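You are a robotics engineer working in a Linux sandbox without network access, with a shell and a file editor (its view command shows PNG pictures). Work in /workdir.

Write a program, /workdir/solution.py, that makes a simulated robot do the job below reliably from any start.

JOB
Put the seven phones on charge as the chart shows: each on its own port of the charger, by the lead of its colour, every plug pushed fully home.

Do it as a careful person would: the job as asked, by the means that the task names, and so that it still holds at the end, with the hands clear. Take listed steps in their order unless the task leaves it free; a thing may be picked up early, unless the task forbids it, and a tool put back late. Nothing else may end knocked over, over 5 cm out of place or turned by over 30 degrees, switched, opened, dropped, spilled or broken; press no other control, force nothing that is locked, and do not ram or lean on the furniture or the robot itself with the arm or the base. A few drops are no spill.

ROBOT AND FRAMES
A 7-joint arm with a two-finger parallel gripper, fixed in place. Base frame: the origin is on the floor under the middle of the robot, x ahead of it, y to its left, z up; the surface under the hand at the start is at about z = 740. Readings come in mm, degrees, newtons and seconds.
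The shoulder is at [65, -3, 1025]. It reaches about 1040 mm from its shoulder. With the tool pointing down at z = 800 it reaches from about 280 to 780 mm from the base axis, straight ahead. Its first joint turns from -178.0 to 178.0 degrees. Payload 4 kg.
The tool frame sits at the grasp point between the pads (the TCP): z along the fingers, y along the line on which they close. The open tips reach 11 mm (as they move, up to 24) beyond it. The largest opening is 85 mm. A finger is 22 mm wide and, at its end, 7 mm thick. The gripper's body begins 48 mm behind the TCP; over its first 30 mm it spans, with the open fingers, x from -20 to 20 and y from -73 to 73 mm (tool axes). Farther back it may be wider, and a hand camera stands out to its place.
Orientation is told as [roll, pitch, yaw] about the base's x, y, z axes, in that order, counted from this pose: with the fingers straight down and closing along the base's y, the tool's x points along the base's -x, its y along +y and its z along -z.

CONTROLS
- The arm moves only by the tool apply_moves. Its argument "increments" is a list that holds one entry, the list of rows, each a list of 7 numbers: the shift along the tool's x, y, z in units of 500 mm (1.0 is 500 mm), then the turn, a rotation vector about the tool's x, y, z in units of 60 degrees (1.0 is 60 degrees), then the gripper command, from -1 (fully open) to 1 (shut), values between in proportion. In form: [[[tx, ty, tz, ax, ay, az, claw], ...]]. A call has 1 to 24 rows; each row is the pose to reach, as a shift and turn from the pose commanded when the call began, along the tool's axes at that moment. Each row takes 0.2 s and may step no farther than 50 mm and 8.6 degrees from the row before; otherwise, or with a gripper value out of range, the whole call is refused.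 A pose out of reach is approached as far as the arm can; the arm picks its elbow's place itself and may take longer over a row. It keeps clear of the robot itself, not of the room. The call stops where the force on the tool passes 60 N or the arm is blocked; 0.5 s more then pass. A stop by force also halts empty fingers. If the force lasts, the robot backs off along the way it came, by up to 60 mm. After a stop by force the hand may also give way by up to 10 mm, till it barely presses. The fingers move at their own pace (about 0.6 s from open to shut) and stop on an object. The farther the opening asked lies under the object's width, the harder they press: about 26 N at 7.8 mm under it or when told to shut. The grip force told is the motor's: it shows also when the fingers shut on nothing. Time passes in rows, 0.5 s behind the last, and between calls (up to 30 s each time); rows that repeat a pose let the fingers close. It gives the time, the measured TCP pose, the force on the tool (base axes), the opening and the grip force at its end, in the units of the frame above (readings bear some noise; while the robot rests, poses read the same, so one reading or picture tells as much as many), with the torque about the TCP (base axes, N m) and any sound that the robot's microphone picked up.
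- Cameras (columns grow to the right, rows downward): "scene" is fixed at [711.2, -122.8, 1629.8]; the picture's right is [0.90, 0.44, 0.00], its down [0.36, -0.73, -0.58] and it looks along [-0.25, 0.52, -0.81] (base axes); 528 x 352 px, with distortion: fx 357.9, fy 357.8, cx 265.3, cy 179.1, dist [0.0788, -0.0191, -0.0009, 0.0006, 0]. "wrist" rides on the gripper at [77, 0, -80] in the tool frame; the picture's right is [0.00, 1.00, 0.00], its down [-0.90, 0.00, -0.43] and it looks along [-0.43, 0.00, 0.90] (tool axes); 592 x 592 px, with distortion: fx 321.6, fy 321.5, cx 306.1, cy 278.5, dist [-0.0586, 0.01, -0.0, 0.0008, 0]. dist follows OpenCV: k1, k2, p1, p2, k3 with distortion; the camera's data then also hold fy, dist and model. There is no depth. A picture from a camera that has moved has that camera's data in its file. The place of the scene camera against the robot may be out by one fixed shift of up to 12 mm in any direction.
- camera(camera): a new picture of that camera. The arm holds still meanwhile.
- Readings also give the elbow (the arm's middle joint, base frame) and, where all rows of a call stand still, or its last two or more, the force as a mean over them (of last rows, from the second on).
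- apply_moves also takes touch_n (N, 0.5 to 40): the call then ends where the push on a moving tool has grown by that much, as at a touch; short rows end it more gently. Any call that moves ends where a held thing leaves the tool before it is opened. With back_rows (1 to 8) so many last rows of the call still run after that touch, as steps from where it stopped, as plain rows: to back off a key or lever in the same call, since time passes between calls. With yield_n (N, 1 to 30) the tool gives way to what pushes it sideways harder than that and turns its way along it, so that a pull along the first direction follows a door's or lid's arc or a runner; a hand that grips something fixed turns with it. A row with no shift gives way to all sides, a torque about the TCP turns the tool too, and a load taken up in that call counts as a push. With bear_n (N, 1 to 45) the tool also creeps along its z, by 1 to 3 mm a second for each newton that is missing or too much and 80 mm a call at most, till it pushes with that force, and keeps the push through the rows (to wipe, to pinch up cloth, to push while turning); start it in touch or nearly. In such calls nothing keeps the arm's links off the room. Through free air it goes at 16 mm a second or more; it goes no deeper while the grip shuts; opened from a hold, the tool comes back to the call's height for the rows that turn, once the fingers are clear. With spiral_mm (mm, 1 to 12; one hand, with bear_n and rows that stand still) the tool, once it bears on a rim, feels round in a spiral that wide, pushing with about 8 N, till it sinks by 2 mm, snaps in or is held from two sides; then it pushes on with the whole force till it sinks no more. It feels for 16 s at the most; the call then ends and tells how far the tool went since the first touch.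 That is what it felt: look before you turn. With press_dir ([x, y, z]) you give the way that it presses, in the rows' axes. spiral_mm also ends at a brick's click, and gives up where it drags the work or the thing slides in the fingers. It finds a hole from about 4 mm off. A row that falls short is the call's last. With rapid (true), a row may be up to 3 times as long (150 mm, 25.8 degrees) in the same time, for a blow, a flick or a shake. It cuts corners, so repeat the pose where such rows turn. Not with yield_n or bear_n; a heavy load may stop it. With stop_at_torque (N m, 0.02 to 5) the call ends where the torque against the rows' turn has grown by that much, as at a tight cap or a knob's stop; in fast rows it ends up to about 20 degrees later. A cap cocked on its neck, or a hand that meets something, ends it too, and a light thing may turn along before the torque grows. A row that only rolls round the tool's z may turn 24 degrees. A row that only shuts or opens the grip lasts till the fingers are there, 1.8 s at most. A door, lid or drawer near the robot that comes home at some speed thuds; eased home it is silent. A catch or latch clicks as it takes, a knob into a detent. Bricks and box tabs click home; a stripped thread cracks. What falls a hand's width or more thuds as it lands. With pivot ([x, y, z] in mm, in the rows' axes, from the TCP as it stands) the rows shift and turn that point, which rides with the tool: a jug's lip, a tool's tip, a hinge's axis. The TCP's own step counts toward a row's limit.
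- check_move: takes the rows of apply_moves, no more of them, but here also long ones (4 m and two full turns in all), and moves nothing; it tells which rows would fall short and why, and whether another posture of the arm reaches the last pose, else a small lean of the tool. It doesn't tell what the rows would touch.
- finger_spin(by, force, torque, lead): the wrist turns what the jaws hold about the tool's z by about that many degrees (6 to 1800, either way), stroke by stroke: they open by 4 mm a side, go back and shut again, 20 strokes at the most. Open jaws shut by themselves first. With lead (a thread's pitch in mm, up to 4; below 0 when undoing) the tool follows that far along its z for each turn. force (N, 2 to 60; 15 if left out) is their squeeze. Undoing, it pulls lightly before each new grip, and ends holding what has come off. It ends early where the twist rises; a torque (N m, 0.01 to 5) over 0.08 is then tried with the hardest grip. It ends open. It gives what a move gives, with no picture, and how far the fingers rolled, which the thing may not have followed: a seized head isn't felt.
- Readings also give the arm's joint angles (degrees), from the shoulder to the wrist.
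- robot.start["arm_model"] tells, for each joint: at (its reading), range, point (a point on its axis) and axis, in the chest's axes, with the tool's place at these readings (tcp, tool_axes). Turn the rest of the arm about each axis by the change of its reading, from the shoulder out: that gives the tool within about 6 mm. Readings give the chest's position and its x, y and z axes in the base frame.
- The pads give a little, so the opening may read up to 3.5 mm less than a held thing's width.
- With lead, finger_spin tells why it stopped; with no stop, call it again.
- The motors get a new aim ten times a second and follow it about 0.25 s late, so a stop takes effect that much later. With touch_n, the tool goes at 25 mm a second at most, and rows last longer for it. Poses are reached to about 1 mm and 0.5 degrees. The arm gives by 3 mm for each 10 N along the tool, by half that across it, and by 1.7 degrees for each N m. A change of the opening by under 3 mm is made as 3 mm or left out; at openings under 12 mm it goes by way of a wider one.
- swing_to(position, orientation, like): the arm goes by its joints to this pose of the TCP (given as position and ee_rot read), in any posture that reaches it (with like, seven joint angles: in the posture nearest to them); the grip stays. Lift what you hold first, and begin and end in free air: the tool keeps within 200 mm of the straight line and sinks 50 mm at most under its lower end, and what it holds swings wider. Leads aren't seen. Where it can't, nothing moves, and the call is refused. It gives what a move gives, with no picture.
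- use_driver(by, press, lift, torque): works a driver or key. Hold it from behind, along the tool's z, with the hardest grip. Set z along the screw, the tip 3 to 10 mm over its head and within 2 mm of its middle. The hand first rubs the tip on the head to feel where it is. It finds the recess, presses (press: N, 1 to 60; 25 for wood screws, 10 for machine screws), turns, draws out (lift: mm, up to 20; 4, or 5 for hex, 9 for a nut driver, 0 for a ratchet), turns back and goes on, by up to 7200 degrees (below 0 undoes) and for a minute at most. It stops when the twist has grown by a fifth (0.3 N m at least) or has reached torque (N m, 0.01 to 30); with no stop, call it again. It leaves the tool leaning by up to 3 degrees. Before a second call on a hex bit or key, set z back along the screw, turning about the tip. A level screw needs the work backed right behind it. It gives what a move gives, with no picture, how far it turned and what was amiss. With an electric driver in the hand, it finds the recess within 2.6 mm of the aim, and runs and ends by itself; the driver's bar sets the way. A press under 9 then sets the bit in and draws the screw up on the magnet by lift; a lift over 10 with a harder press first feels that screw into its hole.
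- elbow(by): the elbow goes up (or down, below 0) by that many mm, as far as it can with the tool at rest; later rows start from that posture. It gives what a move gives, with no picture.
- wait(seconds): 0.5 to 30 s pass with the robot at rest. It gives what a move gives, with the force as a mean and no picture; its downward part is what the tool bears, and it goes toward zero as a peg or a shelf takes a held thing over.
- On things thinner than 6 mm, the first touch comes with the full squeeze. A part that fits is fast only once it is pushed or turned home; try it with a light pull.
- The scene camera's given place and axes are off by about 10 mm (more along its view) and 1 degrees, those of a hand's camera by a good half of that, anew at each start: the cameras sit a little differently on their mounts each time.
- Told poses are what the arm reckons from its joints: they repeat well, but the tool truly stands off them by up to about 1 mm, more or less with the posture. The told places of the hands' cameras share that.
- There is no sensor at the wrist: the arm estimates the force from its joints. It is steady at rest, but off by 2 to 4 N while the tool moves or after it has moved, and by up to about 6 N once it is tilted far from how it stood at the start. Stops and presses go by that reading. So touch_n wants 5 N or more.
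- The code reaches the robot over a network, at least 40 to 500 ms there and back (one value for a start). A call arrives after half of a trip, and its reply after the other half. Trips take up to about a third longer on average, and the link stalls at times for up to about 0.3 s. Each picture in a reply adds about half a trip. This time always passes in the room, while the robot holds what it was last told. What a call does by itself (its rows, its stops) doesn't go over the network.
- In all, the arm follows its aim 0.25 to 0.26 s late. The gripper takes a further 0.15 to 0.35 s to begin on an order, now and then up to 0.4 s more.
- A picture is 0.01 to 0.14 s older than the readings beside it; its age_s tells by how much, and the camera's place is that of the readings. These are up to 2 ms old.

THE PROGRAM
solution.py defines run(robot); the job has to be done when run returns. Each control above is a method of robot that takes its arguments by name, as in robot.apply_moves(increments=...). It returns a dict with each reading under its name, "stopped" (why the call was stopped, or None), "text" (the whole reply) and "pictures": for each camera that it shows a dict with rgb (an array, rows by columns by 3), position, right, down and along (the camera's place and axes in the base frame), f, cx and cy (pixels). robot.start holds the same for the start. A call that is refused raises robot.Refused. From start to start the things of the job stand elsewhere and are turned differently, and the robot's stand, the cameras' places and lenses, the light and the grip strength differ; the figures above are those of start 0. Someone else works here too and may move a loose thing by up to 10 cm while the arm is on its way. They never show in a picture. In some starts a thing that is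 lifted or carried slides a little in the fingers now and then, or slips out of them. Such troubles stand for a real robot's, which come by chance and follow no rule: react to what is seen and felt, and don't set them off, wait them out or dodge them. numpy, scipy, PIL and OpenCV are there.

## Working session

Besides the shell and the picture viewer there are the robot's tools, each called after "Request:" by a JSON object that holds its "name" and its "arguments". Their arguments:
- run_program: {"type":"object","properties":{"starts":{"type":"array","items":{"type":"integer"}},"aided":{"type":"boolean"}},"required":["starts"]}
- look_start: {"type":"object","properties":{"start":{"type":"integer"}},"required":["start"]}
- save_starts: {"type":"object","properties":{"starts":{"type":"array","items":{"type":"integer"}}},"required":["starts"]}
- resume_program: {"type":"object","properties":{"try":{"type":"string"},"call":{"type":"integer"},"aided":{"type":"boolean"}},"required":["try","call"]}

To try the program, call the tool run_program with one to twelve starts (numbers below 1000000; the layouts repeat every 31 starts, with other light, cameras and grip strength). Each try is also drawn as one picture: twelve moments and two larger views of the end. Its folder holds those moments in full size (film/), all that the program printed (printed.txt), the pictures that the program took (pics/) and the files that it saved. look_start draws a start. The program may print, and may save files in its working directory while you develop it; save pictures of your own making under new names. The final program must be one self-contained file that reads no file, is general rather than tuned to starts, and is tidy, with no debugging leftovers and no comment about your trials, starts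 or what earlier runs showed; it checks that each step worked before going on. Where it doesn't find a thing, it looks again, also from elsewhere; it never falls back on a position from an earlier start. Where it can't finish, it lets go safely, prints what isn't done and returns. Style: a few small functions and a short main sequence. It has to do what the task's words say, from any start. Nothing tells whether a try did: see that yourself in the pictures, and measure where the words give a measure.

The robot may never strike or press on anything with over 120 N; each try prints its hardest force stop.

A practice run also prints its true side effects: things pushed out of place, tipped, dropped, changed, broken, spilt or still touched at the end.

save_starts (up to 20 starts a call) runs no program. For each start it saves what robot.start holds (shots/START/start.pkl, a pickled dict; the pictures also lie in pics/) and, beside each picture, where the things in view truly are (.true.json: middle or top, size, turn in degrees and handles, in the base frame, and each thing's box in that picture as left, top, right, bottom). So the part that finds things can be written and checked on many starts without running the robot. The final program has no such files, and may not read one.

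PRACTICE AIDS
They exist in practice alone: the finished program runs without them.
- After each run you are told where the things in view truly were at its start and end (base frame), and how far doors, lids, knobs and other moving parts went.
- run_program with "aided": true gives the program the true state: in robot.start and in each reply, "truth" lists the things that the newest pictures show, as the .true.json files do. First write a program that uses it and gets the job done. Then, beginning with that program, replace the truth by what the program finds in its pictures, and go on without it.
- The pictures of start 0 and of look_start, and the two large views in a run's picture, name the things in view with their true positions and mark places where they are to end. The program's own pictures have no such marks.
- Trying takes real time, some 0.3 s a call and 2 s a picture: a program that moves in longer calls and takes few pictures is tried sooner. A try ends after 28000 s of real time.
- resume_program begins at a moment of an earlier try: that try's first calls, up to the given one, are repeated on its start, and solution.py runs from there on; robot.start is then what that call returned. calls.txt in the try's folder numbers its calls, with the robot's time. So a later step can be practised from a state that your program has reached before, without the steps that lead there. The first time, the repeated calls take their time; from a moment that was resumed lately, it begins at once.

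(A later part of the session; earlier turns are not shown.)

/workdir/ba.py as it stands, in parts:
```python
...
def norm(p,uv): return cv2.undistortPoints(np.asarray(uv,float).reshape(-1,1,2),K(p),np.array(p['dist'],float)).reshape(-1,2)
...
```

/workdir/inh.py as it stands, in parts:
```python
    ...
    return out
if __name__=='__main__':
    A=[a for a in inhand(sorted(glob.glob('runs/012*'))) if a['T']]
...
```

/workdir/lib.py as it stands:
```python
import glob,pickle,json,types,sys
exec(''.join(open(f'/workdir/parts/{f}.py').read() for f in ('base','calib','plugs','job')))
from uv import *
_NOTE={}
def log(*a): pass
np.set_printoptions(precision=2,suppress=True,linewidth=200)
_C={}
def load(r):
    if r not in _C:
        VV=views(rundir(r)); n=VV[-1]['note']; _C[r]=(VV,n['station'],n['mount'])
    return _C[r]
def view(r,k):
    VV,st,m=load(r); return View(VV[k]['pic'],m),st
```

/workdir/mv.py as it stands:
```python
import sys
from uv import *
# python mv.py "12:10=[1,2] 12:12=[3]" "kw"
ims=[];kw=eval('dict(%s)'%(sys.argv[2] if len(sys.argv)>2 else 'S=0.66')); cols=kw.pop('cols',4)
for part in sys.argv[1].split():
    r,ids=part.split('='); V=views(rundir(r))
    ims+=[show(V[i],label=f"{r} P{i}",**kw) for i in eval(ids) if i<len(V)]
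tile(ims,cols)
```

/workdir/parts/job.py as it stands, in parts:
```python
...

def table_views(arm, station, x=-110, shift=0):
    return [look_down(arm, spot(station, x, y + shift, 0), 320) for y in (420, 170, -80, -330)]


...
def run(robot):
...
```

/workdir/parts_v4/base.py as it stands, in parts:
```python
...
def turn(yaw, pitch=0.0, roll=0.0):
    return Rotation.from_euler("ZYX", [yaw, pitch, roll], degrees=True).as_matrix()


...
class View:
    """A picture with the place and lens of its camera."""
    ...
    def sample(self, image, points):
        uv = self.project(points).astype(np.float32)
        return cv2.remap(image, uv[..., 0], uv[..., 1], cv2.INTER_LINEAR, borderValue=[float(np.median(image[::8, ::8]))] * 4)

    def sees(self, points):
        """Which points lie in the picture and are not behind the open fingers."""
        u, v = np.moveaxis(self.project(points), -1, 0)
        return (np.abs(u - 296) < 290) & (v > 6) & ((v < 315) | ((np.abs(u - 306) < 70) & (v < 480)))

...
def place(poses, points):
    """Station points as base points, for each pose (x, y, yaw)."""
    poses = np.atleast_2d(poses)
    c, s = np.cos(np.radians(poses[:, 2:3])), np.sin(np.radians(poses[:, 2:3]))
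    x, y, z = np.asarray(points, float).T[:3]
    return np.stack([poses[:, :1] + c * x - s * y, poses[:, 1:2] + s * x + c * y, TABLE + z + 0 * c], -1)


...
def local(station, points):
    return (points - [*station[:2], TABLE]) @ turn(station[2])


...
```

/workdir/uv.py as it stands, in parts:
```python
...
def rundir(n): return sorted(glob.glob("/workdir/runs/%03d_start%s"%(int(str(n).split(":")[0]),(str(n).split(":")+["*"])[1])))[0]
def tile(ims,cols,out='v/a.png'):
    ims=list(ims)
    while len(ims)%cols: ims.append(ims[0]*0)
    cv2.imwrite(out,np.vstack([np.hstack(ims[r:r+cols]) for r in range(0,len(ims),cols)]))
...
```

Request:
{"name": "run_program", "arguments": {"starts": [43,44,33,41,14,15]}}

```text
start 43: the program ran to its end; ended at 929 s after 611 calls; force stops 0; side effects: none; picture: runs/016_start43/film.png
truly, at the start (base frame, mm): white phone lead middle [135.0, 592.0, 742.0]; wide white plug middle [177.0, 691.0, 744.0], turned -11.0 degrees; small white plug middle [134.0, 699.0, 744.0], turned -11.0 degrees; red phone lead middle [178.0, 455.0, 743.0]; wide red plug middle [223.0, 552.0, 745.0], turned -13.0 degrees; small red plug middle [180.0, 563.0, 744.0], turned -13.0 degrees; yellow phone lead middle [229.0, 483.0, 743.0]; wide yellow plug middle [318.0, 543.0, 744.0], turned -44.0 degrees; round yellow plug middle [289.0, 577.0, 744.0], turned -44.0 degrees; blue phone lead middle [304.0, 365.0, 742.0]; wide blue plug middle [402.0, 411.0, 744.0], turned -53.0 degrees; small blue plug middle [375.0, 446.0, 744.0], turned -53.0 degrees; orange phone lead middle [407.0, 368.0, 742.0]; wide orange plug middle [476.0, 455.0, 744.0], turned -61.0 degrees; small orange plug middle [498.0, 416.0, 744.0],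 turned -61.0 degrees; green phone lead middle [494.0, 229.0, 743.0]
truly, at the end (base frame, mm): white phone lead middle [277.0, 598.0, 766.0]; wide white plug middle [433.0, 534.0, 777.0], turned -45.0 degrees; small white plug middle [214.0, 753.0, 777.0], turned -44.0 degrees; red phone lead middle [307.0, 543.0, 758.0]; wide red plug middle [452.0, 515.0, 777.0], turned -45.0 degrees; small red plug middle [272.0, 695.0, 777.0], turned -45.0 degrees; yellow phone lead middle [333.0, 500.0, 758.0]; wide yellow plug middle [471.0, 496.0, 777.0], turned -45.0 degrees; round yellow plug middle [333.0, 640.0, 777.0], turned -45.0 degrees; blue phone lead middle [371.0, 454.0, 757.0]; wide blue plug middle [491.0, 477.0, 777.0], turned -45.0 degrees; small blue plug middle [388.0, 580.0, 777.0], turned -45.0 degrees; orange phone lead middle [484.0, 339.0, 758.0]; wide orange plug middle [510.0, 458.0, 777.0], turned -45.0 degrees; small orange plug middle [593.0, 374.0, 777.0], turned -45.0 degrees; green phone lead middle [522.0, 306.0, 759.0]

start 44: the program ran to its end; ended at 844 s after 550 calls; force stops 0; side effects: none; picture: runs/016_start44/film.png
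truly, at the start (base frame, mm): white phone lead middle [34.0, 634.0, 742.0]; wide white plug middle [125.0, 691.0, 744.0], turned -46.0 degrees; small white plug middle [95.0, 722.0, 744.0], turned -46.0 degrees; red phone lead middle [117.0, 426.0, 743.0]; wide red plug middle [156.0, 525.0, 745.0], turned -9.0 degrees; small red plug middle [113.0, 534.0, 744.0], turned -10.0 degrees; yellow phone lead middle [173.0, 468.0, 744.0]; wide yellow plug middle [240.0, 540.0, 744.0], turned -37.0 degrees; round yellow plug middle [207.0, 569.0, 744.0], turned -37.0 degrees; blue phone lead middle [319.0, 371.0, 743.0]; wide blue plug middle [381.0, 462.0, 744.0], turned -23.0 degrees; small blue plug middle [338.0, 473.0, 744.0], turned -22.0 degrees; orange phone lead middle [287.0, 313.0, 743.0]; wide orange plug middle [388.0, 399.0, 745.0], turned -63.0 degrees; small orange plug middle [386.0, 245.0, 744.0], turned -111.0 degrees; green phone lead middle [445.0, 223.0, 743.0]
truly, at the end (base frame, mm): white phone lead middle [206.0, 598.0, 765.0]; wide white plug middle [362.0, 534.0, 777.0], turned -45.0 degrees; small white plug middle [143.0, 754.0, 777.0], turned -44.0 degrees; red phone lead middle [232.0, 546.0, 759.0]; wide red plug middle [382.0, 515.0, 777.0], turned -45.0 degrees; small red plug middle [201.0, 696.0, 777.0], turned -45.0 degrees; yellow phone lead middle [272.0, 499.0, 759.0]; wide yellow plug middle [401.0, 496.0, 777.0], turned -45.0 degrees; round yellow plug middle [262.0, 640.0, 777.0], turned -45.0 degrees; blue phone lead middle [316.0, 445.0, 758.0]; wide blue plug middle [420.0, 477.0, 777.0], turned -45.0 degrees; small blue plug middle [318.0, 579.0, 777.0], turned -45.0 degrees; orange phone lead middle [401.0, 354.0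, 758.0]; wide orange plug middle [439.0, 458.0, 777.0], turned -45.0 degrees; small orange plug middle [522.0, 375.0, 777.0], turned -45.0 degrees; green phone lead middle [450.0, 307.0, 759.0]

start 33: the program ran to its end; ended at 1128 s after 791 calls; force stops 0; side effects: none; picture: runs/016_start33/film.png
truly, at the start (base frame, mm): white phone lead middle [-62.0, 768.0, 742.0]; wide white plug middle [45.0, 781.0, 744.0], turned -71.0 degrees; small white plug middle [30.0, 823.0, 744.0], turned -71.0 degrees; red phone lead middle [103.0, 575.0, 743.0]; wide red plug middle [194.0, 626.0, 744.0], turned -49.0 degrees; small red plug middle [170.0, 661.0, 744.0], turned -49.0 degrees; yellow phone lead middle [137.0, 522.0, 743.0]; wide yellow plug middle [242.0, 551.0, 744.0], turned -64.0 degrees; round yellow plug middle [224.0, 588.0, 744.0], turned -61.0 degrees; blue phone lead middle [262.0, 479.0, 742.0]; wide blue plug middle [369.0, 477.0, 744.0], turned -79.0 degrees; small blue plug middle [361.0, 520.0, 744.0], turned -79.0 degrees; orange phone lead middle [263.0, 318.0, 742.0]; wide orange plug middle [343.0, 391.0, 744.0], turned -59.0 degrees; small orange plug middle [365.0, 353.0, 744.0], turned -59.0 degrees; green phone lead middle [423.0, 266.0, 742.0]
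truly, at the end (base frame, mm): white phone lead middle [170.0, 628.0, 784.0]; wide white plug middle [324.0, 570.0, 779.0], turned -54.0 degrees; small white plug middle [109.0, 787.0, 777.0], turned -41.0 degrees; red phone lead middle [206.0, 594.0, 773.0]; wide red plug middle [346.0, 550.0, 777.0], turned -45.0 degrees; small red plug middle [166.0, 731.0, 777.0], turned -45.0 degrees; yellow phone lead middle [232.0, 542.0, 774.0]; wide yellow plug middle [365.0, 531.0, 777.0], turned -45.0 degrees; round yellow plug middle [158.0, 525.0, 748.0], turned 130.0 degrees; blue phone lead middle [277.0, 480.0, 750.0]; wide blue plug middle [385.0, 512.0, 777.0], turned -45.0 degrees; small blue plug middle [270.0, 616.0, 744.0], turned 7.0 degrees; orange phone lead middle [370.0, 382.0, 758.0]; wide orange plug middle [404.0, 493.0, 777.0], turned -45.0 degrees; green phone lead middle [415.0, 342.0, 759.0]; wide green plug middle [423.0, 474.0, 777.0], turned -45.0 degrees
Not done: the wide white plug is not home.
Not done: the round yellow plug is not home.
Not done: the small blue plug is not home.

start 41: the program ran to its end; ended at 1236 s after 901 calls; force stops 0; side effects: none; picture: runs/016_start41/film.png
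truly, at the start (base frame, mm): white phone lead middle [450.0, 522.0, 742.0]; wide white plug middle [549.0, 480.0, 744.0], turned -101.0 degrees; small white plug middle [557.0, 523.0, 744.0], turned -101.0 degrees; red phone lead middle [412.0, 423.0, 742.0]; wide red plug middle [513.0, 385.0, 744.0], turned -99.0 degrees; small red plug middle [519.0, 429.0, 744.0], turned -99.0 degrees; yellow phone lead middle [421.0, 324.0, 742.0]; wide yellow plug middle [521.0, 285.0, 744.0], turned -99.0 degrees; round yellow plug middle [531.0, 327.0, 744.0], turned -99.0 degrees; blue phone lead middle [461.0, 137.0, 743.0]; wide blue plug middle [564.0, 168.0, 745.0], turned -62.0 degrees; small blue plug middle [542.0, 206.0, 744.0], turned -61.0 degrees; orange phone lead middle [486.0, 80.0, 743.0]; wide orange plug middle [592.0, 89.0, 744.0], turned -94.0 degrees; small orange plug middle [587.0, 46.0, 744.0], turned -95.0 degrees; green phone lead middle [481.0, -105.0, 744.0]
truly, at the end (base frame, mm): white phone lead middle [480.0, 508.0, 742.0]; wide white plug middle [593.0, 465.0, 744.0], turned -105.0 degrees; small white plug middle [571.0, 503.0, 744.0], turned -108.0 degrees; red phone lead middle [461.0, 439.0, 743.0]; wide red plug middle [532.0, 367.0, 744.0], turned -117.0 degrees; small red plug middle [581.0, 422.0, 744.0], turned -107.0 degrees; yellow phone lead middle [486.0, 329.0, 742.0]; wide yellow plug middle [591.0, 300.0, 744.0], turned -91.0 degrees; round yellow plug middle [594.0, 342.0, 744.0], turned -101.0 degrees; blue phone lead middle [513.0, 146.0, 750.0]; wide blue plug middle [634.0, 113.0, 777.0], turned -90.0 degrees; small blue plug middle [582.0, 248.0, 744.0], turned -47.0 degrees; orange phone lead middle [508.0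, 48.0, 743.0]; wide orange plug middle [601.0, 5.0, 744.0], turned -124.0 degrees; small orange plug middle [587.0, -28.0, 744.0], turned -123.0 degrees; green phone lead middle [483.0, -97.0, 743.0]
call limit

start 14: the program ran to its end; ended at 1231 s after 806 calls; force stops 0; side effects: none; picture: runs/016_start14/film.png
truly, at the start (base frame, mm): white phone lead middle [464.0, 398.0, 743.0]; wide white plug middle [558.0, 446.0, 745.0], turned -50.0 degrees; small white plug middle [533.0, 482.0, 744.0], turned -51.0 degrees; red phone lead middle [515.0, 384.0, 743.0]; wide red plug middle [611.0, 334.0, 744.0], turned -106.0 degrees; small red plug middle [623.0, 377.0, 744.0], turned -107.0 degrees; yellow phone lead middle [496.0, 230.0, 742.0]; wide yellow plug middle [613.0, 235.0, 744.0], turned -81.0 degrees; round yellow plug middle [585.0, 276.0, 744.0], turned -81.0 degrees; blue phone lead middle [491.0, 179.0, 744.0]; wide blue plug middle [586.0, 144.0, 744.0], turned -102.0 degrees; small blue plug middle [600.0, 170.0, 744.0], turned -100.0 degrees; orange phone lead middle [455.0, 56.0, 742.0]; wide orange plug middle [562.0, 67.0, 744.0], turned -96.0 degrees; small orange plug middle [557.0, 23.0, 744.0], turned -96.0 degrees; green phone lead middle [518.0, -119.0, 742.0]
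truly, at the end (base frame, mm): white phone lead middle [604.0, 422.0, 751.0]; wide white plug middle [670.0, 469.0, 748.0], turned -86.0 degrees; small white plug middle [672.0, 503.0, 745.0], turned -68.0 degrees; red phone lead middle [599.0, 272.0, 761.0]; wide red plug middle [684.0, 144.0, 777.0], turned -90.0 degrees; small red plug middle [684.0, 399.0, 777.0], turned -90.0 degrees; yellow phone lead middle [589.0, 218.0, 759.0]; wide yellow plug middle [684.0, 117.0, 777.0], turned -90.0 degrees; round yellow plug middle [688.0, 317.0, 777.0], turned -90.0 degrees; blue phone lead middle [583.0, 159.0, 758.0]; wide blue plug middle [684.0, 90.0, 777.0], turned -90.0 degrees; small blue plug middle [684.0, 235.0, 777.0], turned -90.0 degrees; orange phone lead middle [582.0, 10.0, 759.0]; wide orange plug middle [684.0, 63.0, 777.0], turned -90.0 degrees; small orange plug middle [684.0, -55.0, 777.0], turned -90.0 degrees; green phone lead middle [586.0, -43.0, 759.0]
Not done: the small white plug is not home.
Not done: the wide white plug is not home.

start 15: the program ran to its end; ended at 1214 s after 842 calls; force stops 0; side effects: none; picture: runs/016_start15/film.png
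truly, at the start (base frame, mm): white phone lead middle [53.0, 612.0, 742.0]; wide white plug middle [129.0, 688.0, 744.0], turned -33.0 degrees; small white plug middle [92.0, 712.0, 744.0], turned -33.0 degrees; red phone lead middle [169.0, 495.0, 742.0]; wide red plug middle [268.0, 542.0, 744.0], turned -51.0 degrees; small red plug middle [238.0, 573.0, 744.0], turned -48.0 degrees; yellow phone lead middle [182.0, 366.0, 744.0]; wide yellow plug middle [263.0, 439.0, 745.0], turned -40.0 degrees; round yellow plug middle [236.0, 457.0, 748.0], turned -47.0 degrees; blue phone lead middle [241.0, 423.0, 742.0]; wide blue plug middle [325.0, 490.0, 744.0], turned -40.0 degrees; small blue plug middle [292.0, 518.0, 744.0], turned -40.0 degrees; orange phone lead middle [386.0, 252.0, 742.0]; wide orange plug middle [412.0, 357.0, 744.0], turned -26.0 degrees; small orange plug middle [451.0, 337.0, 744.0], turned -26.0 degrees; green phone lead middle [475.0, 211.0, 742.0]
truly, at the end (base frame, mm): white phone lead middle [208.0, 589.0, 763.0]; wide white plug middle [362.0, 534.0, 777.0], turned -45.0 degrees; small white plug middle [143.0, 748.0, 774.0], turned -32.0 degrees; red phone lead middle [229.0, 546.0, 760.0]; wide red plug middle [381.0, 515.0, 777.0], turned -47.0 degrees; small red plug middle [201.0, 696.0, 777.0], turned -45.0 degrees; yellow phone lead middle [242.0, 515.0, 749.0]; wide yellow plug middle [385.0, 499.0, 744.0], turned -85.0 degrees; round yellow plug middle [262.0, 640.0, 777.0], turned -45.0 degrees; blue phone lead middle [234.0, 476.0, 770.0]; wide blue plug middle [298.0, 477.0, 750.0], turned 84.0 degrees; small blue plug middle [317.0, 580.0, 777.0], turned -45.0 degrees; orange phone lead middle [405.0, 347.0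, 757.0]; wide orange plug middle [439.0, 458.0, 777.0], turned -45.0 degrees; small orange plug middle [523.0, 374.0, 777.0], turned -45.0 degrees; green phone lead middle [450.0, 307.0, 759.0]
Not done: the small white plug is not home.
Not done: the wide yellow plug is not home.
Not done: the wide blue plug is not home.
```

```bash
cd /workdir && cat > lc.py <<'E'
import sys,re,subprocess
# very compact log: python lc.py 16:43 [from to]
L=subprocess.run(['python','ls.py']+sys.argv[1:],capture_output=True,text=True).stdout.split('\n')
out=[]
for l in L:
    m=re.match(r'(\d+) (\w+) (\w+) (park|plug|PRESS) (\[[^\]]*\]|None)?(.*)',l)
    if not m:
        if 'CHECK' in l:
            out.append(l.split()[0]+' CHECK '+' '.join(f'{a}{b}/{c}' for a,b,c in re.findall(r'(\w{3}) (-?[\d.]+)/(-?[\d.]+)',l) if float(b)<.6 or float(c)>1.5))
        continue
    n,c,k,act,ang,rest=m.groups(); pic=re.search(r'P(\d+)(?= |$)',rest)
    f=re.search(r'\{\w\w ([^}]*)\}',rest); s=f[1].split(';') if f else ['']
    s=next((x for x in s if x[:1]==k[0]),s[0])
    rest=re.sub(r'\{[^}]*\}?','',rest); rest=re.sub(r' P\d+(?= |$)','',rest); rest=re.sub(r'way\((\S+) \S+\)',lambda w:'' if w[1]=='0,0' else 'way'+w[1],rest); rest=re.sub(r' L\[[^\]]*\]',' L',rest)
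    rest=re.sub(r' w1[0136]\.\d','',rest)
    p=(ang or '').split(); p='' if len(p)<3 or p[1]=='0' else ' p'+p[1]
    out.append(f"{pic[1] if pic else ''}:{c[:3]}{k[0].upper()}{'>' if act=='plug' else '.' if act=='park' else '!'} {s[2:].split(' ')[0] if s else '?'}{p} {' '.join(rest.split())}".strip())
print(sys.argv[1],' | '.join(out))
E
python lc.py 16:43; python lc.py 16:44; python lc.py 16:33 | cut -c1-2200; python lc.py 16:41 | cut -c1-1200; python lc.py 16:14 | cut -c1-1500;  python lc.py 16:15 | cut -c1-1800
```

```text
16:43 10:redS. -168,280,31 p-10 SET | 12:redW. -108,231,6 | 13:redW. -109,231,7 SET | 15:yelR. -80,214,-10 SET | 17:yelW. -86,170,-1 SET | 19:bluS. -113,60,-7 SET | 21:bluW. -119,16,-8 way0,4 SET | 23:blaS> -178,-297,-32 P3.5* | 26:blaW. ? | 31:blaW. -87,-237,8 SET | 33:greR. -63,-184,33 SET | 35:greW. -81,-148,26 SET | 37:oraS. -46,-49,-16 SET | 39:oraW. -35,-8,12 way-5,0 SET | 41:whiW. -81,373,35 SET | 43:whiS> -105,410,32 p-15 P1.9* | 50:bluW> -56,104,-1 way0,4 P2.3* | 53:yelW> -55,186,0 P2.8* | 56:redW> -42,263,35 P2.6* | 59:whiW> -38,351,12 way-5,0 SET | 61:whiW> -51,349,-2 P2.2* | 64:oraW> -54,-103,-12 P2.9* | 67:greW> -56,-186,7 P2.8* | 70:blaW> -42,-248,-28 | 71:blaW> -43,-249,-29 P2.4* | 78:greR> -40,-217,-44 p-10 P4.5* | 81:oraS> -50,-144,-32 P4.1* | 84:redS> -58,297,57 p-10 SET | 86:redS> -46,301,18 p-10 tilt(5 z2.5 1.07) P3.2* | 89:yelR> -57,210,52 p-15 P2.2* | 92:bluS> -51,142,32 way5,0 P3.0* | 611 CHECK 
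16:44 9:redS. -186,258,35 SET | 11:redW. -148,211,13 SET | 13:yelR. -94,218,-11 SET | 15:yelW. -93,173,-7 SET | 17:bluS. -69,56,24 SET | 19:bluW. -46,16,18 way-5,-8 SET | 21:blaS> -122,-292,-8 P3.7* | 24:blaW. -104,-225,16 way0,-4 SET | 26:greR. -61,-190,31 SET | 28:greW. -78,-149,27 SET | 30:oraS. -197,-141,-66 SET | 32:oraW. -48,-32,-8 | 33:oraW. -49,-32,-9 way-5,0 SET | 35:whiW. -67,360,-1 | 36:whiS> -66,403,0 p-15 P1.7* | 43:bluW> -47,103,58 | 44:bluW> -47,103,58 P2.2* | 47:yelW> -54,186,0 P2.6* | 50:redW> -38,265,43 | 51:redW> -38,265,42 P2.4* | 54:whiW> -67,359,1 P1.9* | 57:oraW> -51,-105,-26 P2.7* | 60:greW> -55,-186,8 P1.8* | 63:blaW> -42,-251,-27 way0,-4 P2.4* | 70:greR> -39,-219,-43 P3.6* | 73:oraS> -54,-145,-24 P3.5* | 76:redS> -63,297,60 p-10 P2.7* | 79:yelR> -65,198,50 P3.1* | 82:bluS> -87,107,52 way5,4 P3.5* | 550 CHECK 
16:33 9:redS. -55,257,-4 p-10 SET | 11:redW. -63,215,-2 SET | 13:yelR. -70,173,-30 SET | 15:yelW. -84,129,-21 SET | 17:bluS. -20,22,-35 p-10 way0,16 SET | 19:bluW. -46,-14,-30 way-5,4 SET | 21:blaS> -140,-279,-30 P2.5* | 24:blaW. -96,-238,29 | 25:blaW. -96,-237,29 way0,-8 SET | 27:greR. -51,-222,-1 | 28:greW. -52,-178,1 | 29:oraS. -136,-99,-15 SET | 31:oraW. -116,-56,30 | 32:oraW. -116,-55,29 SET | 34:whiW. -59,430,-26 p-25 way-5,0 SET | 36:whiS> -39,467,12 p-30 | 37:whiS> -40,466,12 p-25 P1.9* | 44:bluW> -52,104,15 way-10,12 P2.6* | 47:yelW> -54,186,0 P1.5* | 50:redW> -52,264,40 | 51:redW> -52,264,38 P0.8* | 54:whiW> -67,342,-18 way0,-12 P1.7* | 57:oraW> -54,-104,1 way-5,-8 P1.6* | 60:greW> -52,-178,0 P1.2* | 63:blaW> -53,-267,4 P1.6* | 78:greR> -48,-220,-35 P3.0* | 81:oraS> -55,-144,-27 P1.4* | 84:redS> -84,269,63 p-10 tilt(31 z3.5 0.68) !slip LOST | 87:redS> -29,300,50 p-10 | 88:redS> -30,300,49 p-10 P1.8* | 91:yelR> -27,137,57 | 92:yelR>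 -27,138,59 p-10 way0,4 low(0:8.2) low(-38:1.8) DOWN[-0.75, -16.5, -0.0] | 94:yelR> -21,144,57 p-30 | 96:yelR> -22,142,58 p-20 | 98:yelR> -22,142,59 p-20 | 100:yelR> -21,142,59 p-20 tilt(6 z2.0 0.92) way-10,8 low(0:2.3) low(-38:0.3) w0.0 | 102:yelR> -18,145,56 p-20 | 104:bluS> -18,126,43 | 105:bluS> -17,125,40 p-30 tilt(4 z2.0 0.62) way-10,-16 low(0:5.2) low(-38:0.6) DOWN[-2.06, 0.94, 1.52] w0.0 | 107:bluS> -18,123,40 p-25 tilt(3 z2.0 0.74) way-10,-12 low(0:2.3) low(-38:1.8) w0.0 | 109:bluS> ? p-35 | 114:bluS> -13,145,64 p-20 | 116:bluS> -13,146,64 p-20 tilt(0 z2.0 0.79) | 118:bluS> -14,145,64 p-20 | 120:bluS> -13,146,63 p-20 tilt(0 z2.0 0.79) | 657 CHECK whw0.98/1.75 yer0.03/5.0 bls0.27/-3.25 | 135:yelR> -28,153,79 p-20 tilt(8 z2.0 0.94) way-10,12 low(0:2.5) low(-38:1.0) w0.0 | 137:yelR> -34,175,96 p-35 tilt(5 z2.0 0.79) way-5,-8 low(0:3.6) low(-38:-0.8) SET | 139:yelR> -160,165,113 | 140:yelR> ? | 145:yelR> ? | 150:yelR> ? | 155:bluS> -17,155,53 p-20 | 157:bluS> -16,156,54 p-20 | 159:bluS> -17,155,54 p-20 | 161:bluS> -17,155,53 p-20 | 163:bluS> -17,155,54 p-20 tilt(1 z3.5 1.03) | 165:bluS> -17,155,53 p-20 | 791 CHECK whw0.45/2.25 yer0.02/4.25 bls0.28/-2.0
16:41 10:yelR. -118,213,-8 SET | 12:yelW. -122,169,-18 SET | 14:bluS. -102,93,30 SET | 16:bluW. -59,56,19 way-10,12 SET | 18:blaW. -52,-270,-27 | 19:blaS> -76,-309,-27 tilt(-8 z4.0 0.85) P-6.7 P-6.3 P-5.2 P-4.3 P1.4 P-3.1 SET | 22:blaS> -53,-308,-8 P-0.3 P-5.5 P0.7 P1.6 P-3.0 P-1.8 SET | 25:blaS> -71,-310,-11 P-5.9 P-5.3 P0.6 P1.4 P2.4 P-2.1 SET | 28:blaS> -88,-313,-14 P-0.2 P-5.7 P0.3 P1.1 P1.7 P-2.7 SET | 31:blaS> -53,-310,-5 P-0.3 P-5.4 P1.1 P1.7 P3.0 P-3.0 SET | 34:blaS> -72,-311,-10 P-6.0 P-5.2 P1.1 P2.1 P1.6 P-2.6 SET | 37:greR. -55,-207,26 SET | 39:greW. -67,-163,20 SET | 41:oraS. -56,-67,-19 SET | 43:oraW. -28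,-26,-16 way-5,-12 SET | 45:redW. -135,271,-7 | 46:redS. -128,314,-7 p-10 SET | 48:whiW. -100,366,-10 SET | 50:whiS> -88,410,-17 p-15 P-8.9 P-8.3 P-7.5 !reach P-6.6 !reach P-6.6 L P-6.8 SET | 53:whiS> -52,392,-6 p-15 P-9.4 L P-9.4 P-8.6 P-7.8 L P-6.9 L !reach P-6.3 SET | 56:whiS> -58,384,-14 p-15 L P-9.7 L P-8.3 P-7.8 P-6.8 !reach P-6.3 L !reach P-5.9 SET | 59:whiS> -66,386,-15 p-15 | 60:whiS> -66,385,-15 p-15 P-9.4 L P-9.0 P-8.3 P-7.8 L P-7.0 L !reach P-6.7 SET | 63:whiS> -43,386,-8 p-15 way-10,0 P-9.3 L P-8.6 P-7.8 P-7.1 P-6.7 P-10.9 SET | 66:whiS> -69,392,-14 p-15 P
16:14 9:redS. -71,286,-16 p-10 SET | 11:redW. -84,244,-14 SET | 13:yelR. -112,186,9 SET | 15:yelW. -79,144,14 SET | 17:bluS. -96,82,-15 way0,4 SET | 19:bluW. -106,54,-24 way0,4 SET | 21:blaS> -114,-284,18 P3.0* | 24:blaW. -125,-243,26 SET | 26:greR. -65,-222,12 | 27:greW. -77,-181,16 | 28:oraS. -136,-68,-6 SET | 30:oraW. -122,-24,42 | 31:oraW. -122,-24,42 SET | 33:whiW. -138,360,31 | 34:whiS> -160,393,39 p-20 P-4.2 P-4.3 P2.1* | 41:bluW> -54,104,0 way0,4 P1.2* | 44:yelW> -53,186,6 P1.4* | 47:redW> -55,268,0 P1.8* | 50:whiW> ? | 55:whiW> -41,329,53 p-20 tilt(4 z0.5 0.92) low(0:4.8) low(-38:-0.3) w0.0 | 57:whiW> -32,332,62 p-20 way-5,4 low(0:4.0) low(-38:-0.9) w0.0 | 59:whiW> -31,344,70 p-10 way0,16 !slip w0.0 | 61:whiW> -54,367,82 p-20 | 62:whiW> -54,368,81 p-20 tilt(2 z1.5 0.63) SET | 64:whiW> ? | 69:whiW> -58,369,56 p-10 tilt(7 z2.0 0.78) way0,-4 SET | 71:whiW> -57,367,47 | 72:whiW> -57,368,43 p-10 tilt(10 z3.0 0.83) SET | 74:oraW> -56,-102,0 P1.5* | 77:greW> -77,-180,14 P1.6* | 80:blaW> -52,-264,3 P2.2* | 87:greR> -62,-219,-32 P1.8* | 90:oraS> -50,-142,-23 P1.4* | 93:redS> -51,315,56 p-20 P1.0* | 96:yelR> -54,222,46 P2.0* | 99:bluS> -49,142,33 P1.5* | 637 CHECK whw0.03/-3.25 | 115:whiW> ? p-20 | 124:whiW>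 ? p-20 | 133:whiW> -24,378,3 p-20 tilt(3 z4.0 0.62) w18.5 | 135:whiW> -26,383,11 p-20 tilt(6 z1.5 0.66) way0,-4 w18.7 | 137:whiW> -22,414,22 p-10 | 138:whiW> -22,414,23 p-20 tilt(4 z2.0 0.66) way0,4 | 140:whiW> -22,413,23 p-20 tilt(13 z-2.0 0.62) way0,4 | 142:whiW> -22,413
16:15 9:redS. -70,196,-2 SET | 11:redW. -70,155,-29 SET | 13:yelR. -156,115,-2 tilt(-4 z5.0 0.99) SET | 15:yelW. -137,88,-36 | 16:yelW. -137,87,-38 SET | 18:bluS. -71,119,5 way0,4 SET | 20:bluW. -68,76,1 way-5,0 SET | 22:greW. -59,-188,10 | 23:greR. -51,-231,10 | 24:blaW. -49,-292,6 SET | 26:blaS> -44,-335,7 P2.7* | 29:oraS. -86,-121,19 SET | 31:oraW. -101,-80,19 LOST | 33:oraW. -92,-71,25 SET | 35:whiW. -68,355,13 | 36:whiS> -76,398,14 p-15 !slip P13.4(w0.0) LOST | 39:whiS> -67,355,14 p-15 P | 56:bluW> -55,103,1 way-5,4 P2.1* | 59:yelW> -55,185,0 P2.3* | 62:redW> -53,267,9 P1.6* | 65:whiW> -67,355,13 P1.8* | 68:oraW> -76,-105,0 P-4.1(w0.0) LOST | 71:oraW> -28,-8,16 way-5,-4 DOWN[-1.06, -1.7, -0.52] P-3.6 P-1.8 P-0.5 P0.7 P1.4 P2.4 SET | 74:oraW> -78,-100,-9 P2.4* | 77:greW> -60,-188,10 P1.8* | 80:blaW> -51,-268,5 P2.9* | 95:greR> -47,-227,-36 P4.4* | 98:oraS> -57,-138,-25 P3.5* | 101:redS> -55,292,57 p-10 P2.2* | 104:yelR> -52,221,43 P2.5* | 107:bluS> -49,140,37 way0,-4 P2.6* | 651 CHECK whs0.25/-4.0 blw0.11/9.0 | 127:bluW> -20,8,-10 p-10 low(0:4.3) low(-38:-0.9) DOWN[-8.55, -5.15, -2.38] | 129:bluW> -20,8,-17 p-10 way0,-4 low(0:3.9) low(-38:1.1) DOWN[-2.15, -1.67, 3.51] | 131:bluW> -20,8,-17 p-10 low(0:4.7) low(-38:-0.6) DOWN[-5.96, -3.43, 1.59] | 133:bluW> -20,8,-17 p-10 low(0:2.7) low(-38:-1.8) DOWN[-3.83, -2.16, -2.07] | 135:bluW> -20,8,-18 way0,-4 SET | 137:bluW> -66,103,26 tilt(1 z13.0 0.78) way0,8 w17.1 P-13.0 P-3.0 P-1.2 P0.0 P1.4 P2.1 SET | 842 CHECK whs0.25/-4.0 yew0.19/6.5 blw0.0/14.0
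```

```bash
cd /workdir && cat > ov.py <<'E'
from lib import *
# overhead mosaics: python ov.py 15:14=0,1 (n-th table survey)
def mosaic(r,n=0,S=1.0,Y0=500,Y1=-380):
    VV,st,m=load(r)
    ks=[d['k'] for d in VV if 'table_views' in d['tag']][4*n:4*n+4]
    ys=np.arange(Y0,Y1,-1/S); xs=np.arange(10,-290,-1/S)
    X,Y=np.meshgrid(xs,ys,indexing='ij'); P=place(st,np.c_[X.ravel(),Y.ravel(),np.full(X.size,2.)])[0].reshape(*X.shape,3)
    best=np.full(X.shape,1e4); out=np.zeros((*X.shape,3),np.uint8)
    for k in ks:
        v=View(VV[k]['pic'],m); d=np.linalg.norm(P-v.at,axis=2)+1e4*~v.sees(P)
        im=v.sample(v.rgb,P); s=d<best; out[s]=im[s]; best[s]=d[s]
    out=(255*(out[:,:,::-1]/255.)**0.75).astype(np.uint8).copy()
    return cv2.putText(out,f'{r} P{ks[0]}',(4,24),0,0.6,(0,255,255),2)
if __name__=='__main__':
    tile([mosaic(a.split('=')[0],int(n)) for a in sys.argv[1:] for n in (a+'=0').split('=')[1].split(',')],2)
E
rm -f v/a.png; python ov.py 16:43=1,2 16:33=1,2 16:14=1,2 16:15=2,3 && echo ok
```

```text
ok
```

View /workdir/v/a.png

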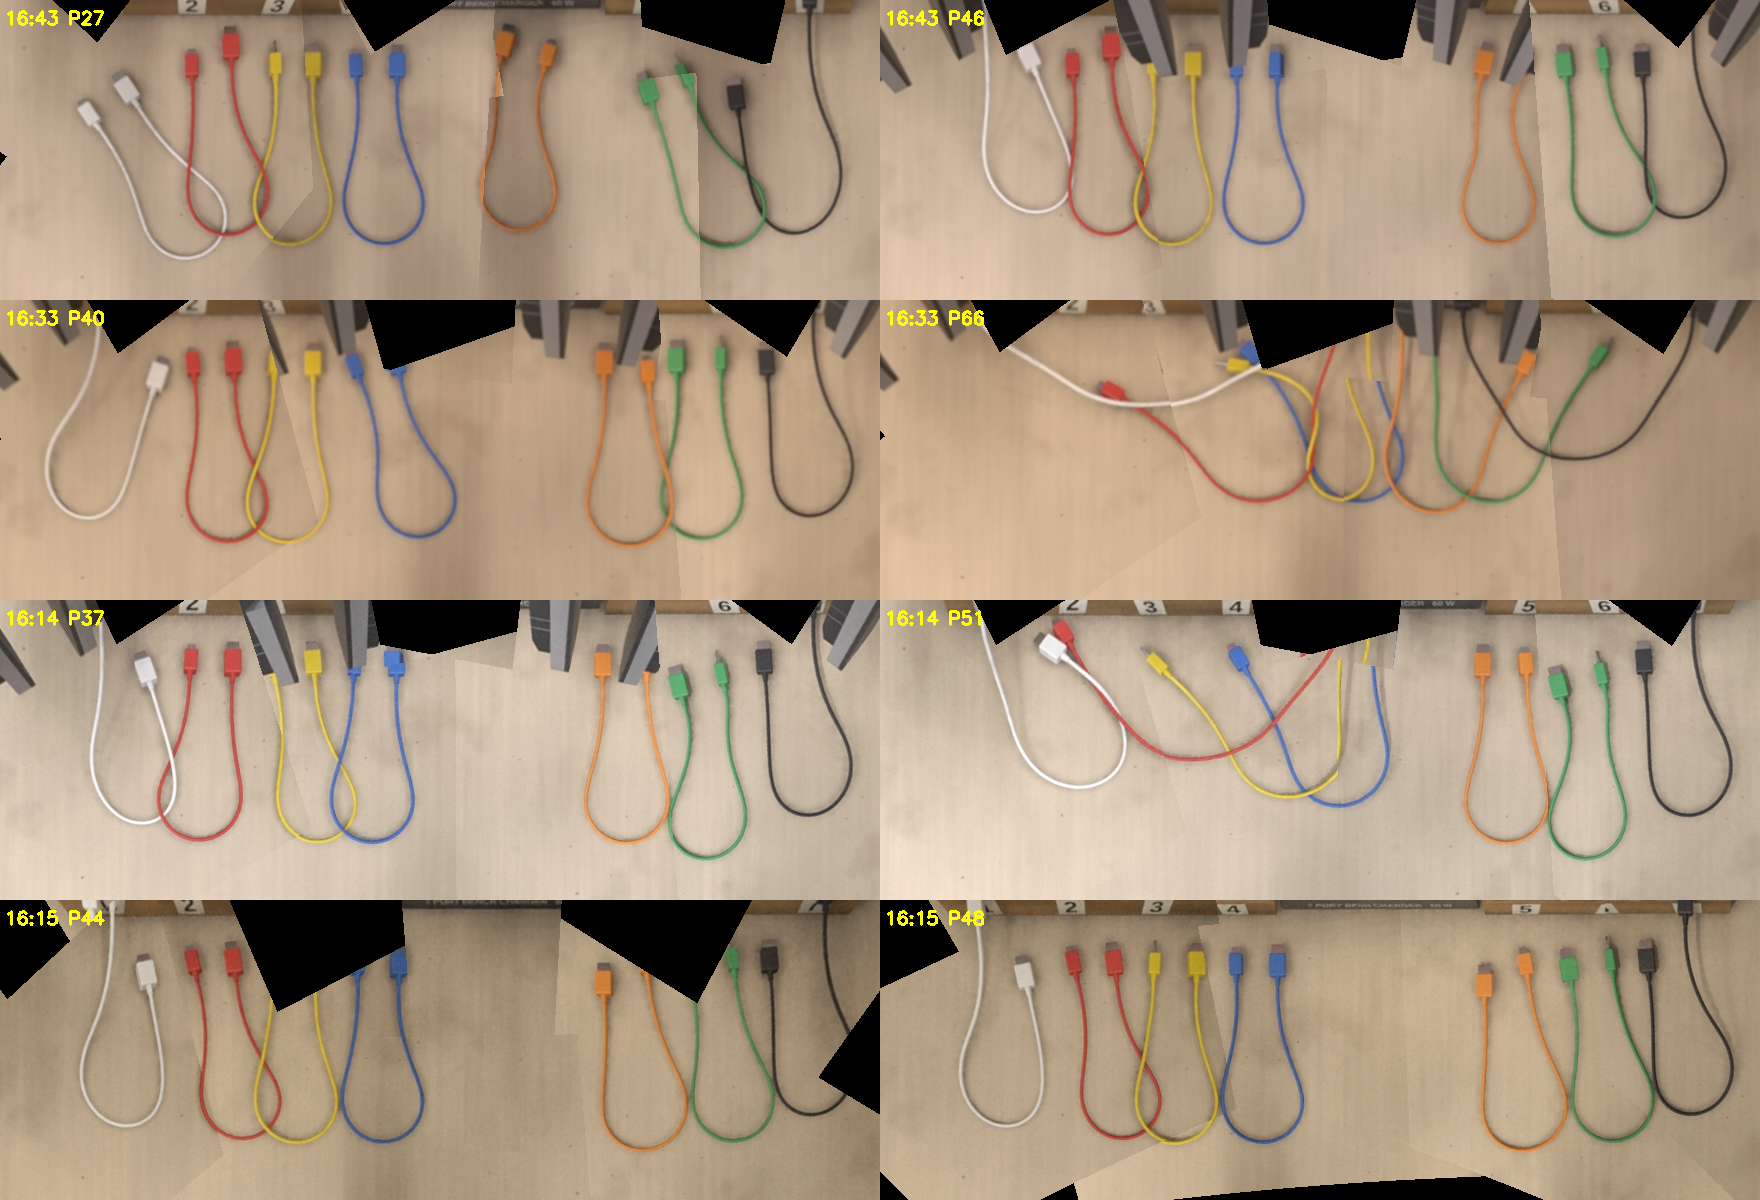

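```bash
cd /workdir && python ls.py 16:15 | grep -E "white small|orange wide" | cut -c1-150 | head -9; grep -n -A22 "^# bring white small" runs/016_start15/moves.txt | grep -iE "left|slip|pushed|lined|shut" | cut -c1-60,150-420 | head -8; grep -B3 -A14 "P-4.1\|pushed \[-4.1" runs/016_start15/moves.txt | cut -c1-140 | head -8; grep -E "^(coarse|station)" runs/016_start41/log.txt runs/015_start41/log.txt; grep -h "^station" runs/01[456]*/log.txt | awk '{print $(NF-8),$(NF-7),$(NF-6)}' | tr '\n' ';' | cut -c1-600; python mv.py "16:15=[38,39,53,54,55,70,71,73,76,79]" "S=0.6,cols=5"
```

```text
181 orange wide park [-296 0 0] P31 {or w -101,-80,19 1.24;s -54,-145,5 1.13} P32 w16.5 LOST
195 orange wide park [-315.1 0 0] P33 {or w -92,-71,25 1.21} P34 w16.5 SET
217 white small plug [57 -15 0] P36 {wh s -76,398,14 1.23;w -68,355,11 1.07} P37 way(0,0 0.034>0.034) w13.7 P38 !slip P13.4(w0.0) LOST
240 white small plug [44.8 -15 0] P39 {wh w -67,355,14 1.05} P40 P41 P42 P43 {ye w -54,186,-1 1.23;r -55,227,-1 1.2} {gr w -58,-188,10 1.27;r -50,-231
368 orange wide plug [45 0 0] P68 {or w -76,-105,0 1.23;s -54,-145,11 1.22} P69 w16.5 P70 P-4.1(w0.0) LOST
392 orange wide plug [44.8 0 0] P71 {or s -49,-143,-18 1.21;w -28,-8,16 1.16} P72 way(-5,-4 0.273>0.05) DOWN[-1.06, -1.7, -0.52] w16.8 P73 P-3.6 P-1.8
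441 orange wide plug [44.8 0 0] P74 {or w -78,-100,-9 1.22;s -59,-139,-12 1.21} P75 w16.5 P76 P2.4*
341-#  shut [ 0.29 -0.2   0.04] 13.7 30.1
386 t564.0 n1 [428.1, 444.9, 801.0] [-0.1, -1.1, 44.9] F[-1.3, 0.1, 1.4] T[-0.03, -0.1, -0.25] w16.5 g29.7 J[33.4, 54.5, -33.5, 76.4, 32.5, 
#  lined [-11.88  -0.35   0.14]
387 t566.9 n13 [432.9, 451.1, 800.6] [-0.3, 1.0, 45.2] F[-1.1, 1.0, 1.6] T[-0.25, -0.08, -0.12] w0.0 g24.3 J[34.3, 56.7, -33.8, 71.3, 31.8, 
#  pushed [-4.11  0.66 -1.26] [-0.07  1.48  1.6 ] 0.0  stopped in row 11: the force on the tool changed by as much 
388 t567.7 n1 [433.3, 451.7, 800.4] [-0.3, 1.0, 45.1] F[-1.5, 0.5, 2.3] T[-0.11, -0.12, -0.06] w0.0 g24.0 J[34.4, 56.8, -33.8, 71.2, 31.8, 6
389 t569.1 n4 [425.8, 442.9, 801.8] [-0.3, 1.0, 45.1] F[-1.5, -0.1, 1.6] T[0.15, -0.26, -0.15] w0.0 g24.0 J[33.7, 55.4, -33.9, 74.3, 31.9, 6
390 t570.1 n2 [427.5, 444.6, 799.7] [-0.3, 1.1, 45.1] F[-1.5, 0.5, 1.4] T[-0.03, -0.08, -0.04] w0.0 g24.3 J[33.8, 55.9, -33.9, 73.5, 31.9, 6
#  lined [-12.52  -0.14   0.34]
runs/016_start41/log.txt:coarse [571.  206.   -3.5] [628. 136.  -3.] 0.817062749286277
runs/016_start41/log.txt:coarse [628. 136.  -3.] [648.   86.    0.5] 0.8540482607832041
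runs/016_start41/log.txt:station [643.  113.5  -0.7] 0.35377346761099654 [-3.05  3.91  9.15 -0.51  0.38 -0.57] 515
runs/015_start41/log.txt:coarse [571.  206.   -3.5] [628. 136.  -3.] 0.8191419721901372
runs/015_start41/log.txt:coarse [628. 136.  -3.] [645.  131.   -1.5] 0.8641118074776384
runs/015_start41/log.txt:station [643.2 140.3   0.1] 0.628026174902254 [-3.04  3.9   9.19 -0.56  0.42 -0.62] 452
-0.1] 0.5368776752065809 [-0.89;45.1] 0.4770310117840688 [-4.07;0.6922737629498318 [ 2.92;0.4815677542007469 [ 6.65;0.6580596193694287 [ 12.35;0.6883138221503227 [ 4.06;-0.1] 0.697900916169117 [-1.17;44.85] 0.6786755165165124 [-5.96;0.5212134884566637 [ 3.97;0.1] 0.628026174902254 [-3.04;0.6166374329285753 [ 1.49;0.6456309538821333 [ 1.85;-0.1] 0.6908552310178341 [-1.17;44.85] 0.6753149269453338 [-6.;0.5216977069161245 [ 3.94;-0.7] 0.35377346761099654 [-3.05;0.6085400123095246 [ 1.44;0.6561494676086809 [ 1.84;
```

View /workdir/v/a.png

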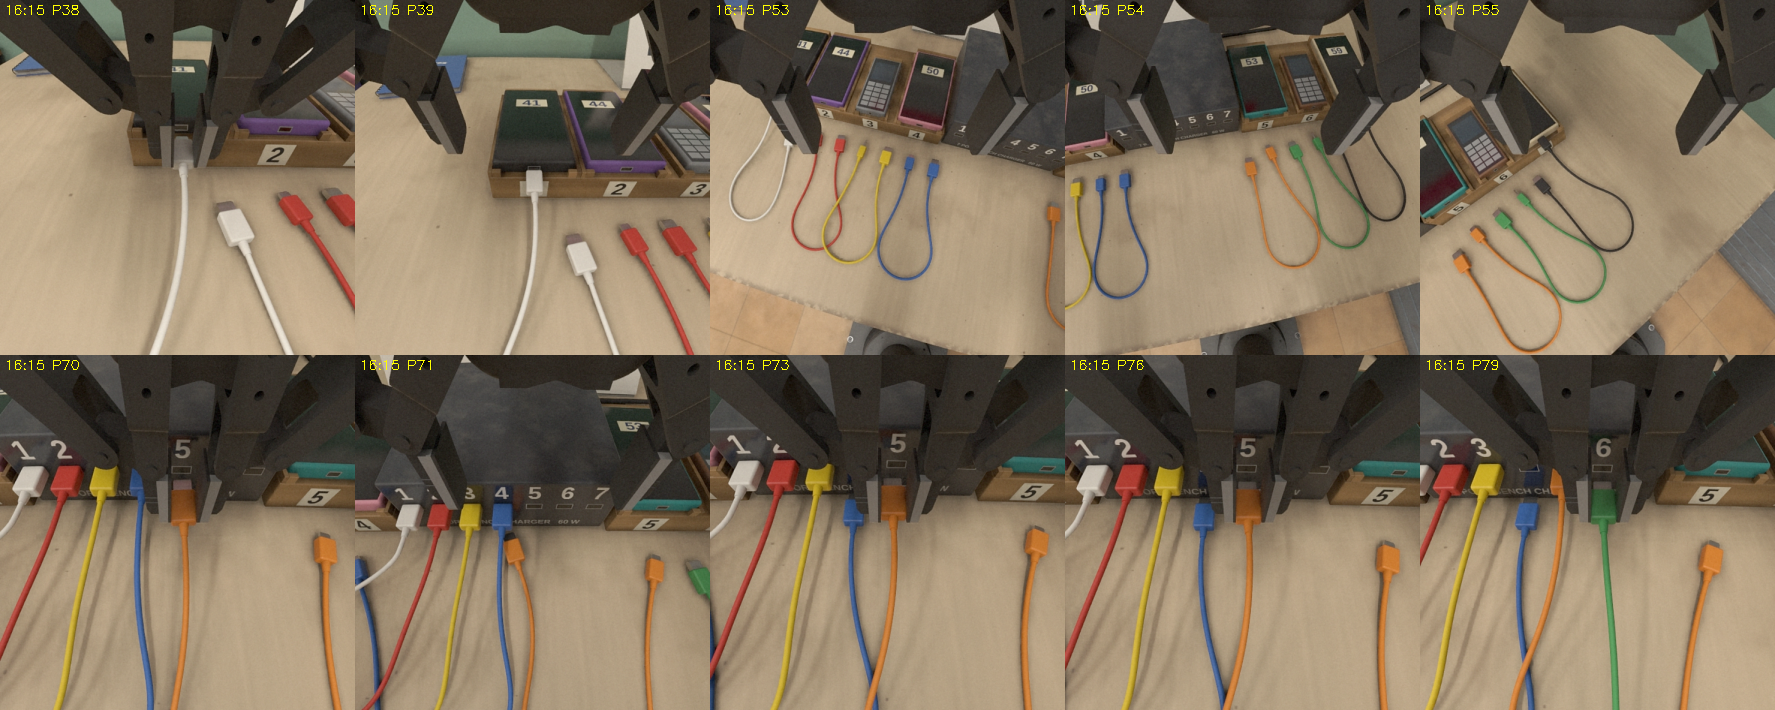

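```bash
cd /workdir && cat > mm.py <<'E'
import sys,re
from lib import *
VV,st,m=load(sys.argv[1]); a,b=map(int,sys.argv[2:4]); on=False
for l in open(rundir(sys.argv[1])+'/moves.txt'):
    k=re.match(r'(\d+) ',l)
    if k: on=a<=int(k[1])<=b
    if not on: continue
    g=re.match(r'(\d+) t(\S+) n(\d+) (\[.*?\]) (\[.*?\]) F(\[.*?\]) T(\[.*?\]) w(\S+) g(\S+) J\[.*?\] (\[.*\]) (\{.*\})',l)
    if g: print(g[1],'n'+g[3],local(st,np.array(eval(g[4]))).round(1),g[5],'F',(np.array(eval(g[6]))@turn(st[2])).round(0),'w'+g[8],'g'+g[9],g[10][2:-2][:110])
    else: print(l.strip()[:90])
E
python mm.py 16:15 187 192; python mm.py 16:15 225 234; python mm.py 16:15 377 387; python mv.py "16:15=[70,73,76,38] 16:43=[45]" "crop=(200,380,140,320),S=1.7,cols=5"
```

```text
187 n2 [-103.6  -82.    70.8] [0.0, 0.2, 63.8] F [-2.  0.  0.] w0.0 g23.8 
188 n6 [-103.7  -81.7   35.9] [0.0, 0.2, 63.8] F [-1.  0.  1.] w0.0 g24.6 
189 n1 [-103.6  -81.6   35.9] [0.0, 0.2, 63.8] F [-1.  0.  2.] w24.1 g0.0 mean force: [-0.74, -0.35, 1.7]
190 n2 [-103.2  -81.7   28.9] [0.0, 0.2, 63.9] F [-2.  0.  1.] w24.1 g0.1 
#  lower 0 [0.26 0.19 0.37]
191 n1 [-103.2  -81.7   28.9] [0.0, 0.2, 63.9] F [-2.  0.  1.] w24.1 g0.0 mean force: [-1.39, -1.08, 1.45]
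#  down [0.26 0.19 0.37] [-1.4, -1.2, 1.4]
192 n4 [-103.2  -81.7   29. ] [0.0, 0.2, 63.9] F [-2.  0.  1.] w16.5 g29.6 mean force: [-1.4, -1.07, 1.51]
#  shut [0.26 0.19 0.47] 16.5 29.6
225 n1 [-84.6 394.8  37.9] [-0.1, -14.9, 59.2] F [-1.  1.  3.] w22.1 g0.1 mean force: [-1.41, 0.53, 2.84]
226 n3 [-84.8 394.8  27.1] [-0.1, -14.9, 59.2] F [-2.  1.  1.] w22.1 g0.0 
#  lower 0 [ 0.19 -0.4  -0.66]
227 n1 [-84.7 394.8  27.8] [-0.1, -14.9, 59.2] F [-2.  1.  1.] w22.1 g0.0 mean force: [-2.05, -0.4, 1.38]
#  down [ 0.29 -0.3   0.04] [-2.0, -0.5, 1.4]
228 n4 [-84.6 394.9  27.8] [-0.1, -14.9, 59.2] F [-2.  1.  1.] w13.7 g30.1 mean force: [-1.92, -0.35, 1.31]
#  shut [ 0.29 -0.2   0.04] 13.7 30.1
229 n4 [-84.7 395.3  82.7] [0.0, -14.9, 59.2] F [-2.  1. -0.] w13.7 g10.3 
230 n3 [-41.8 390.5  82.8] [0.0, -14.8, 45.0] F [-1.  1.  1.] w13.7 g29.5 
231 n5 [-41.1 389.7  61.4] [0.0, -14.8, 45.0] F [-0.  1.  0.] w13.7 g30.3 
232 PIC 38 spread_out/bring/insert
233 n5 [-28.8 389.6  59.2] [0.0, -14.8, 44.9] F [-1. -1.  1.] w13.7 g29.9 
234 n1 [-28.9 389.7  59.6] [0.0, -14.8, 45.0] F [-2. -1.  1.] w13.7 g30.0 
#  lined [-9.62 -0.33  0.27]
377 n2 [ -77.9 -105.2   27.9] [-0.1, -1.1, 44.9] F [-0.  1.  3.] w24.1 g0.1 
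#  lower 0 [ 0.44  1.07 -0.76]
378 n1 [ -77.8 -105.3   28.2] [-0.1, -1.1, 45.0] F [-0.  1.  3.] w24.1 g0.0 mean force: [-1.38, 0.6, 2.96]
379 n1 [ -78.5 -105.8   28. ] [-0.1, -1.1, 44.9] F [-0.  2.  2.] w24.1 g0.1 
#  down [ 0.44  0.17 -0.66] [-1.3, 1.3, 2.0]
380 n4 [ -78.4 -105.9   28.1] [-0.1, -1.1, 44.9] F [-0.  2.  2.] w16.5 g30.3 mean force: [-1.23, 1.21, 1.8]
#  shut [ 0.54  0.17 -0.56] 16.5 30.3
381 n4 [ -79.3 -105.8   83.3] [0.0, -1.1, 44.9] F [1. 2. 2.] w16.5 g29.8 
382 n5 [-37.5 -28.4  83. ] [-0.1, -1.1, 45.0] F [-2.  1.  1.] w16.5 g29.7 
383 n5 [-37.1 -28.2  62.5] [-0.1, -1.1, 45.0] F [-1.  2.  1.] w16.5 g29.6 
384 PIC 70 plug_in/bring/insert
385 n5 [-24.3 -28.1  61.5] [-0.1, -1.1, 44.9] F [-1.  1.  1.] w16.5 g29.9 
386 n1 [-25.4 -28.6  61. ] [-0.1, -1.1, 44.9] F [-1.  1.  1.] w16.5 g29.7 
#  lined [-11.88  -0.35   0.14]
387 n13 [-17.6 -27.6  60.6] [-0.3, 1.0, 45.2] F [-0.  1.  2.] w0.0 g24.3 stopped in row 11: the force on the tool changed by as much as was asked; the commanded pose now lies on the r
#  pushed [-4.11  0.66 -1.26] [-0.07  1.48  1.6 ] 0.0  stopped in row 11: the force on the
```

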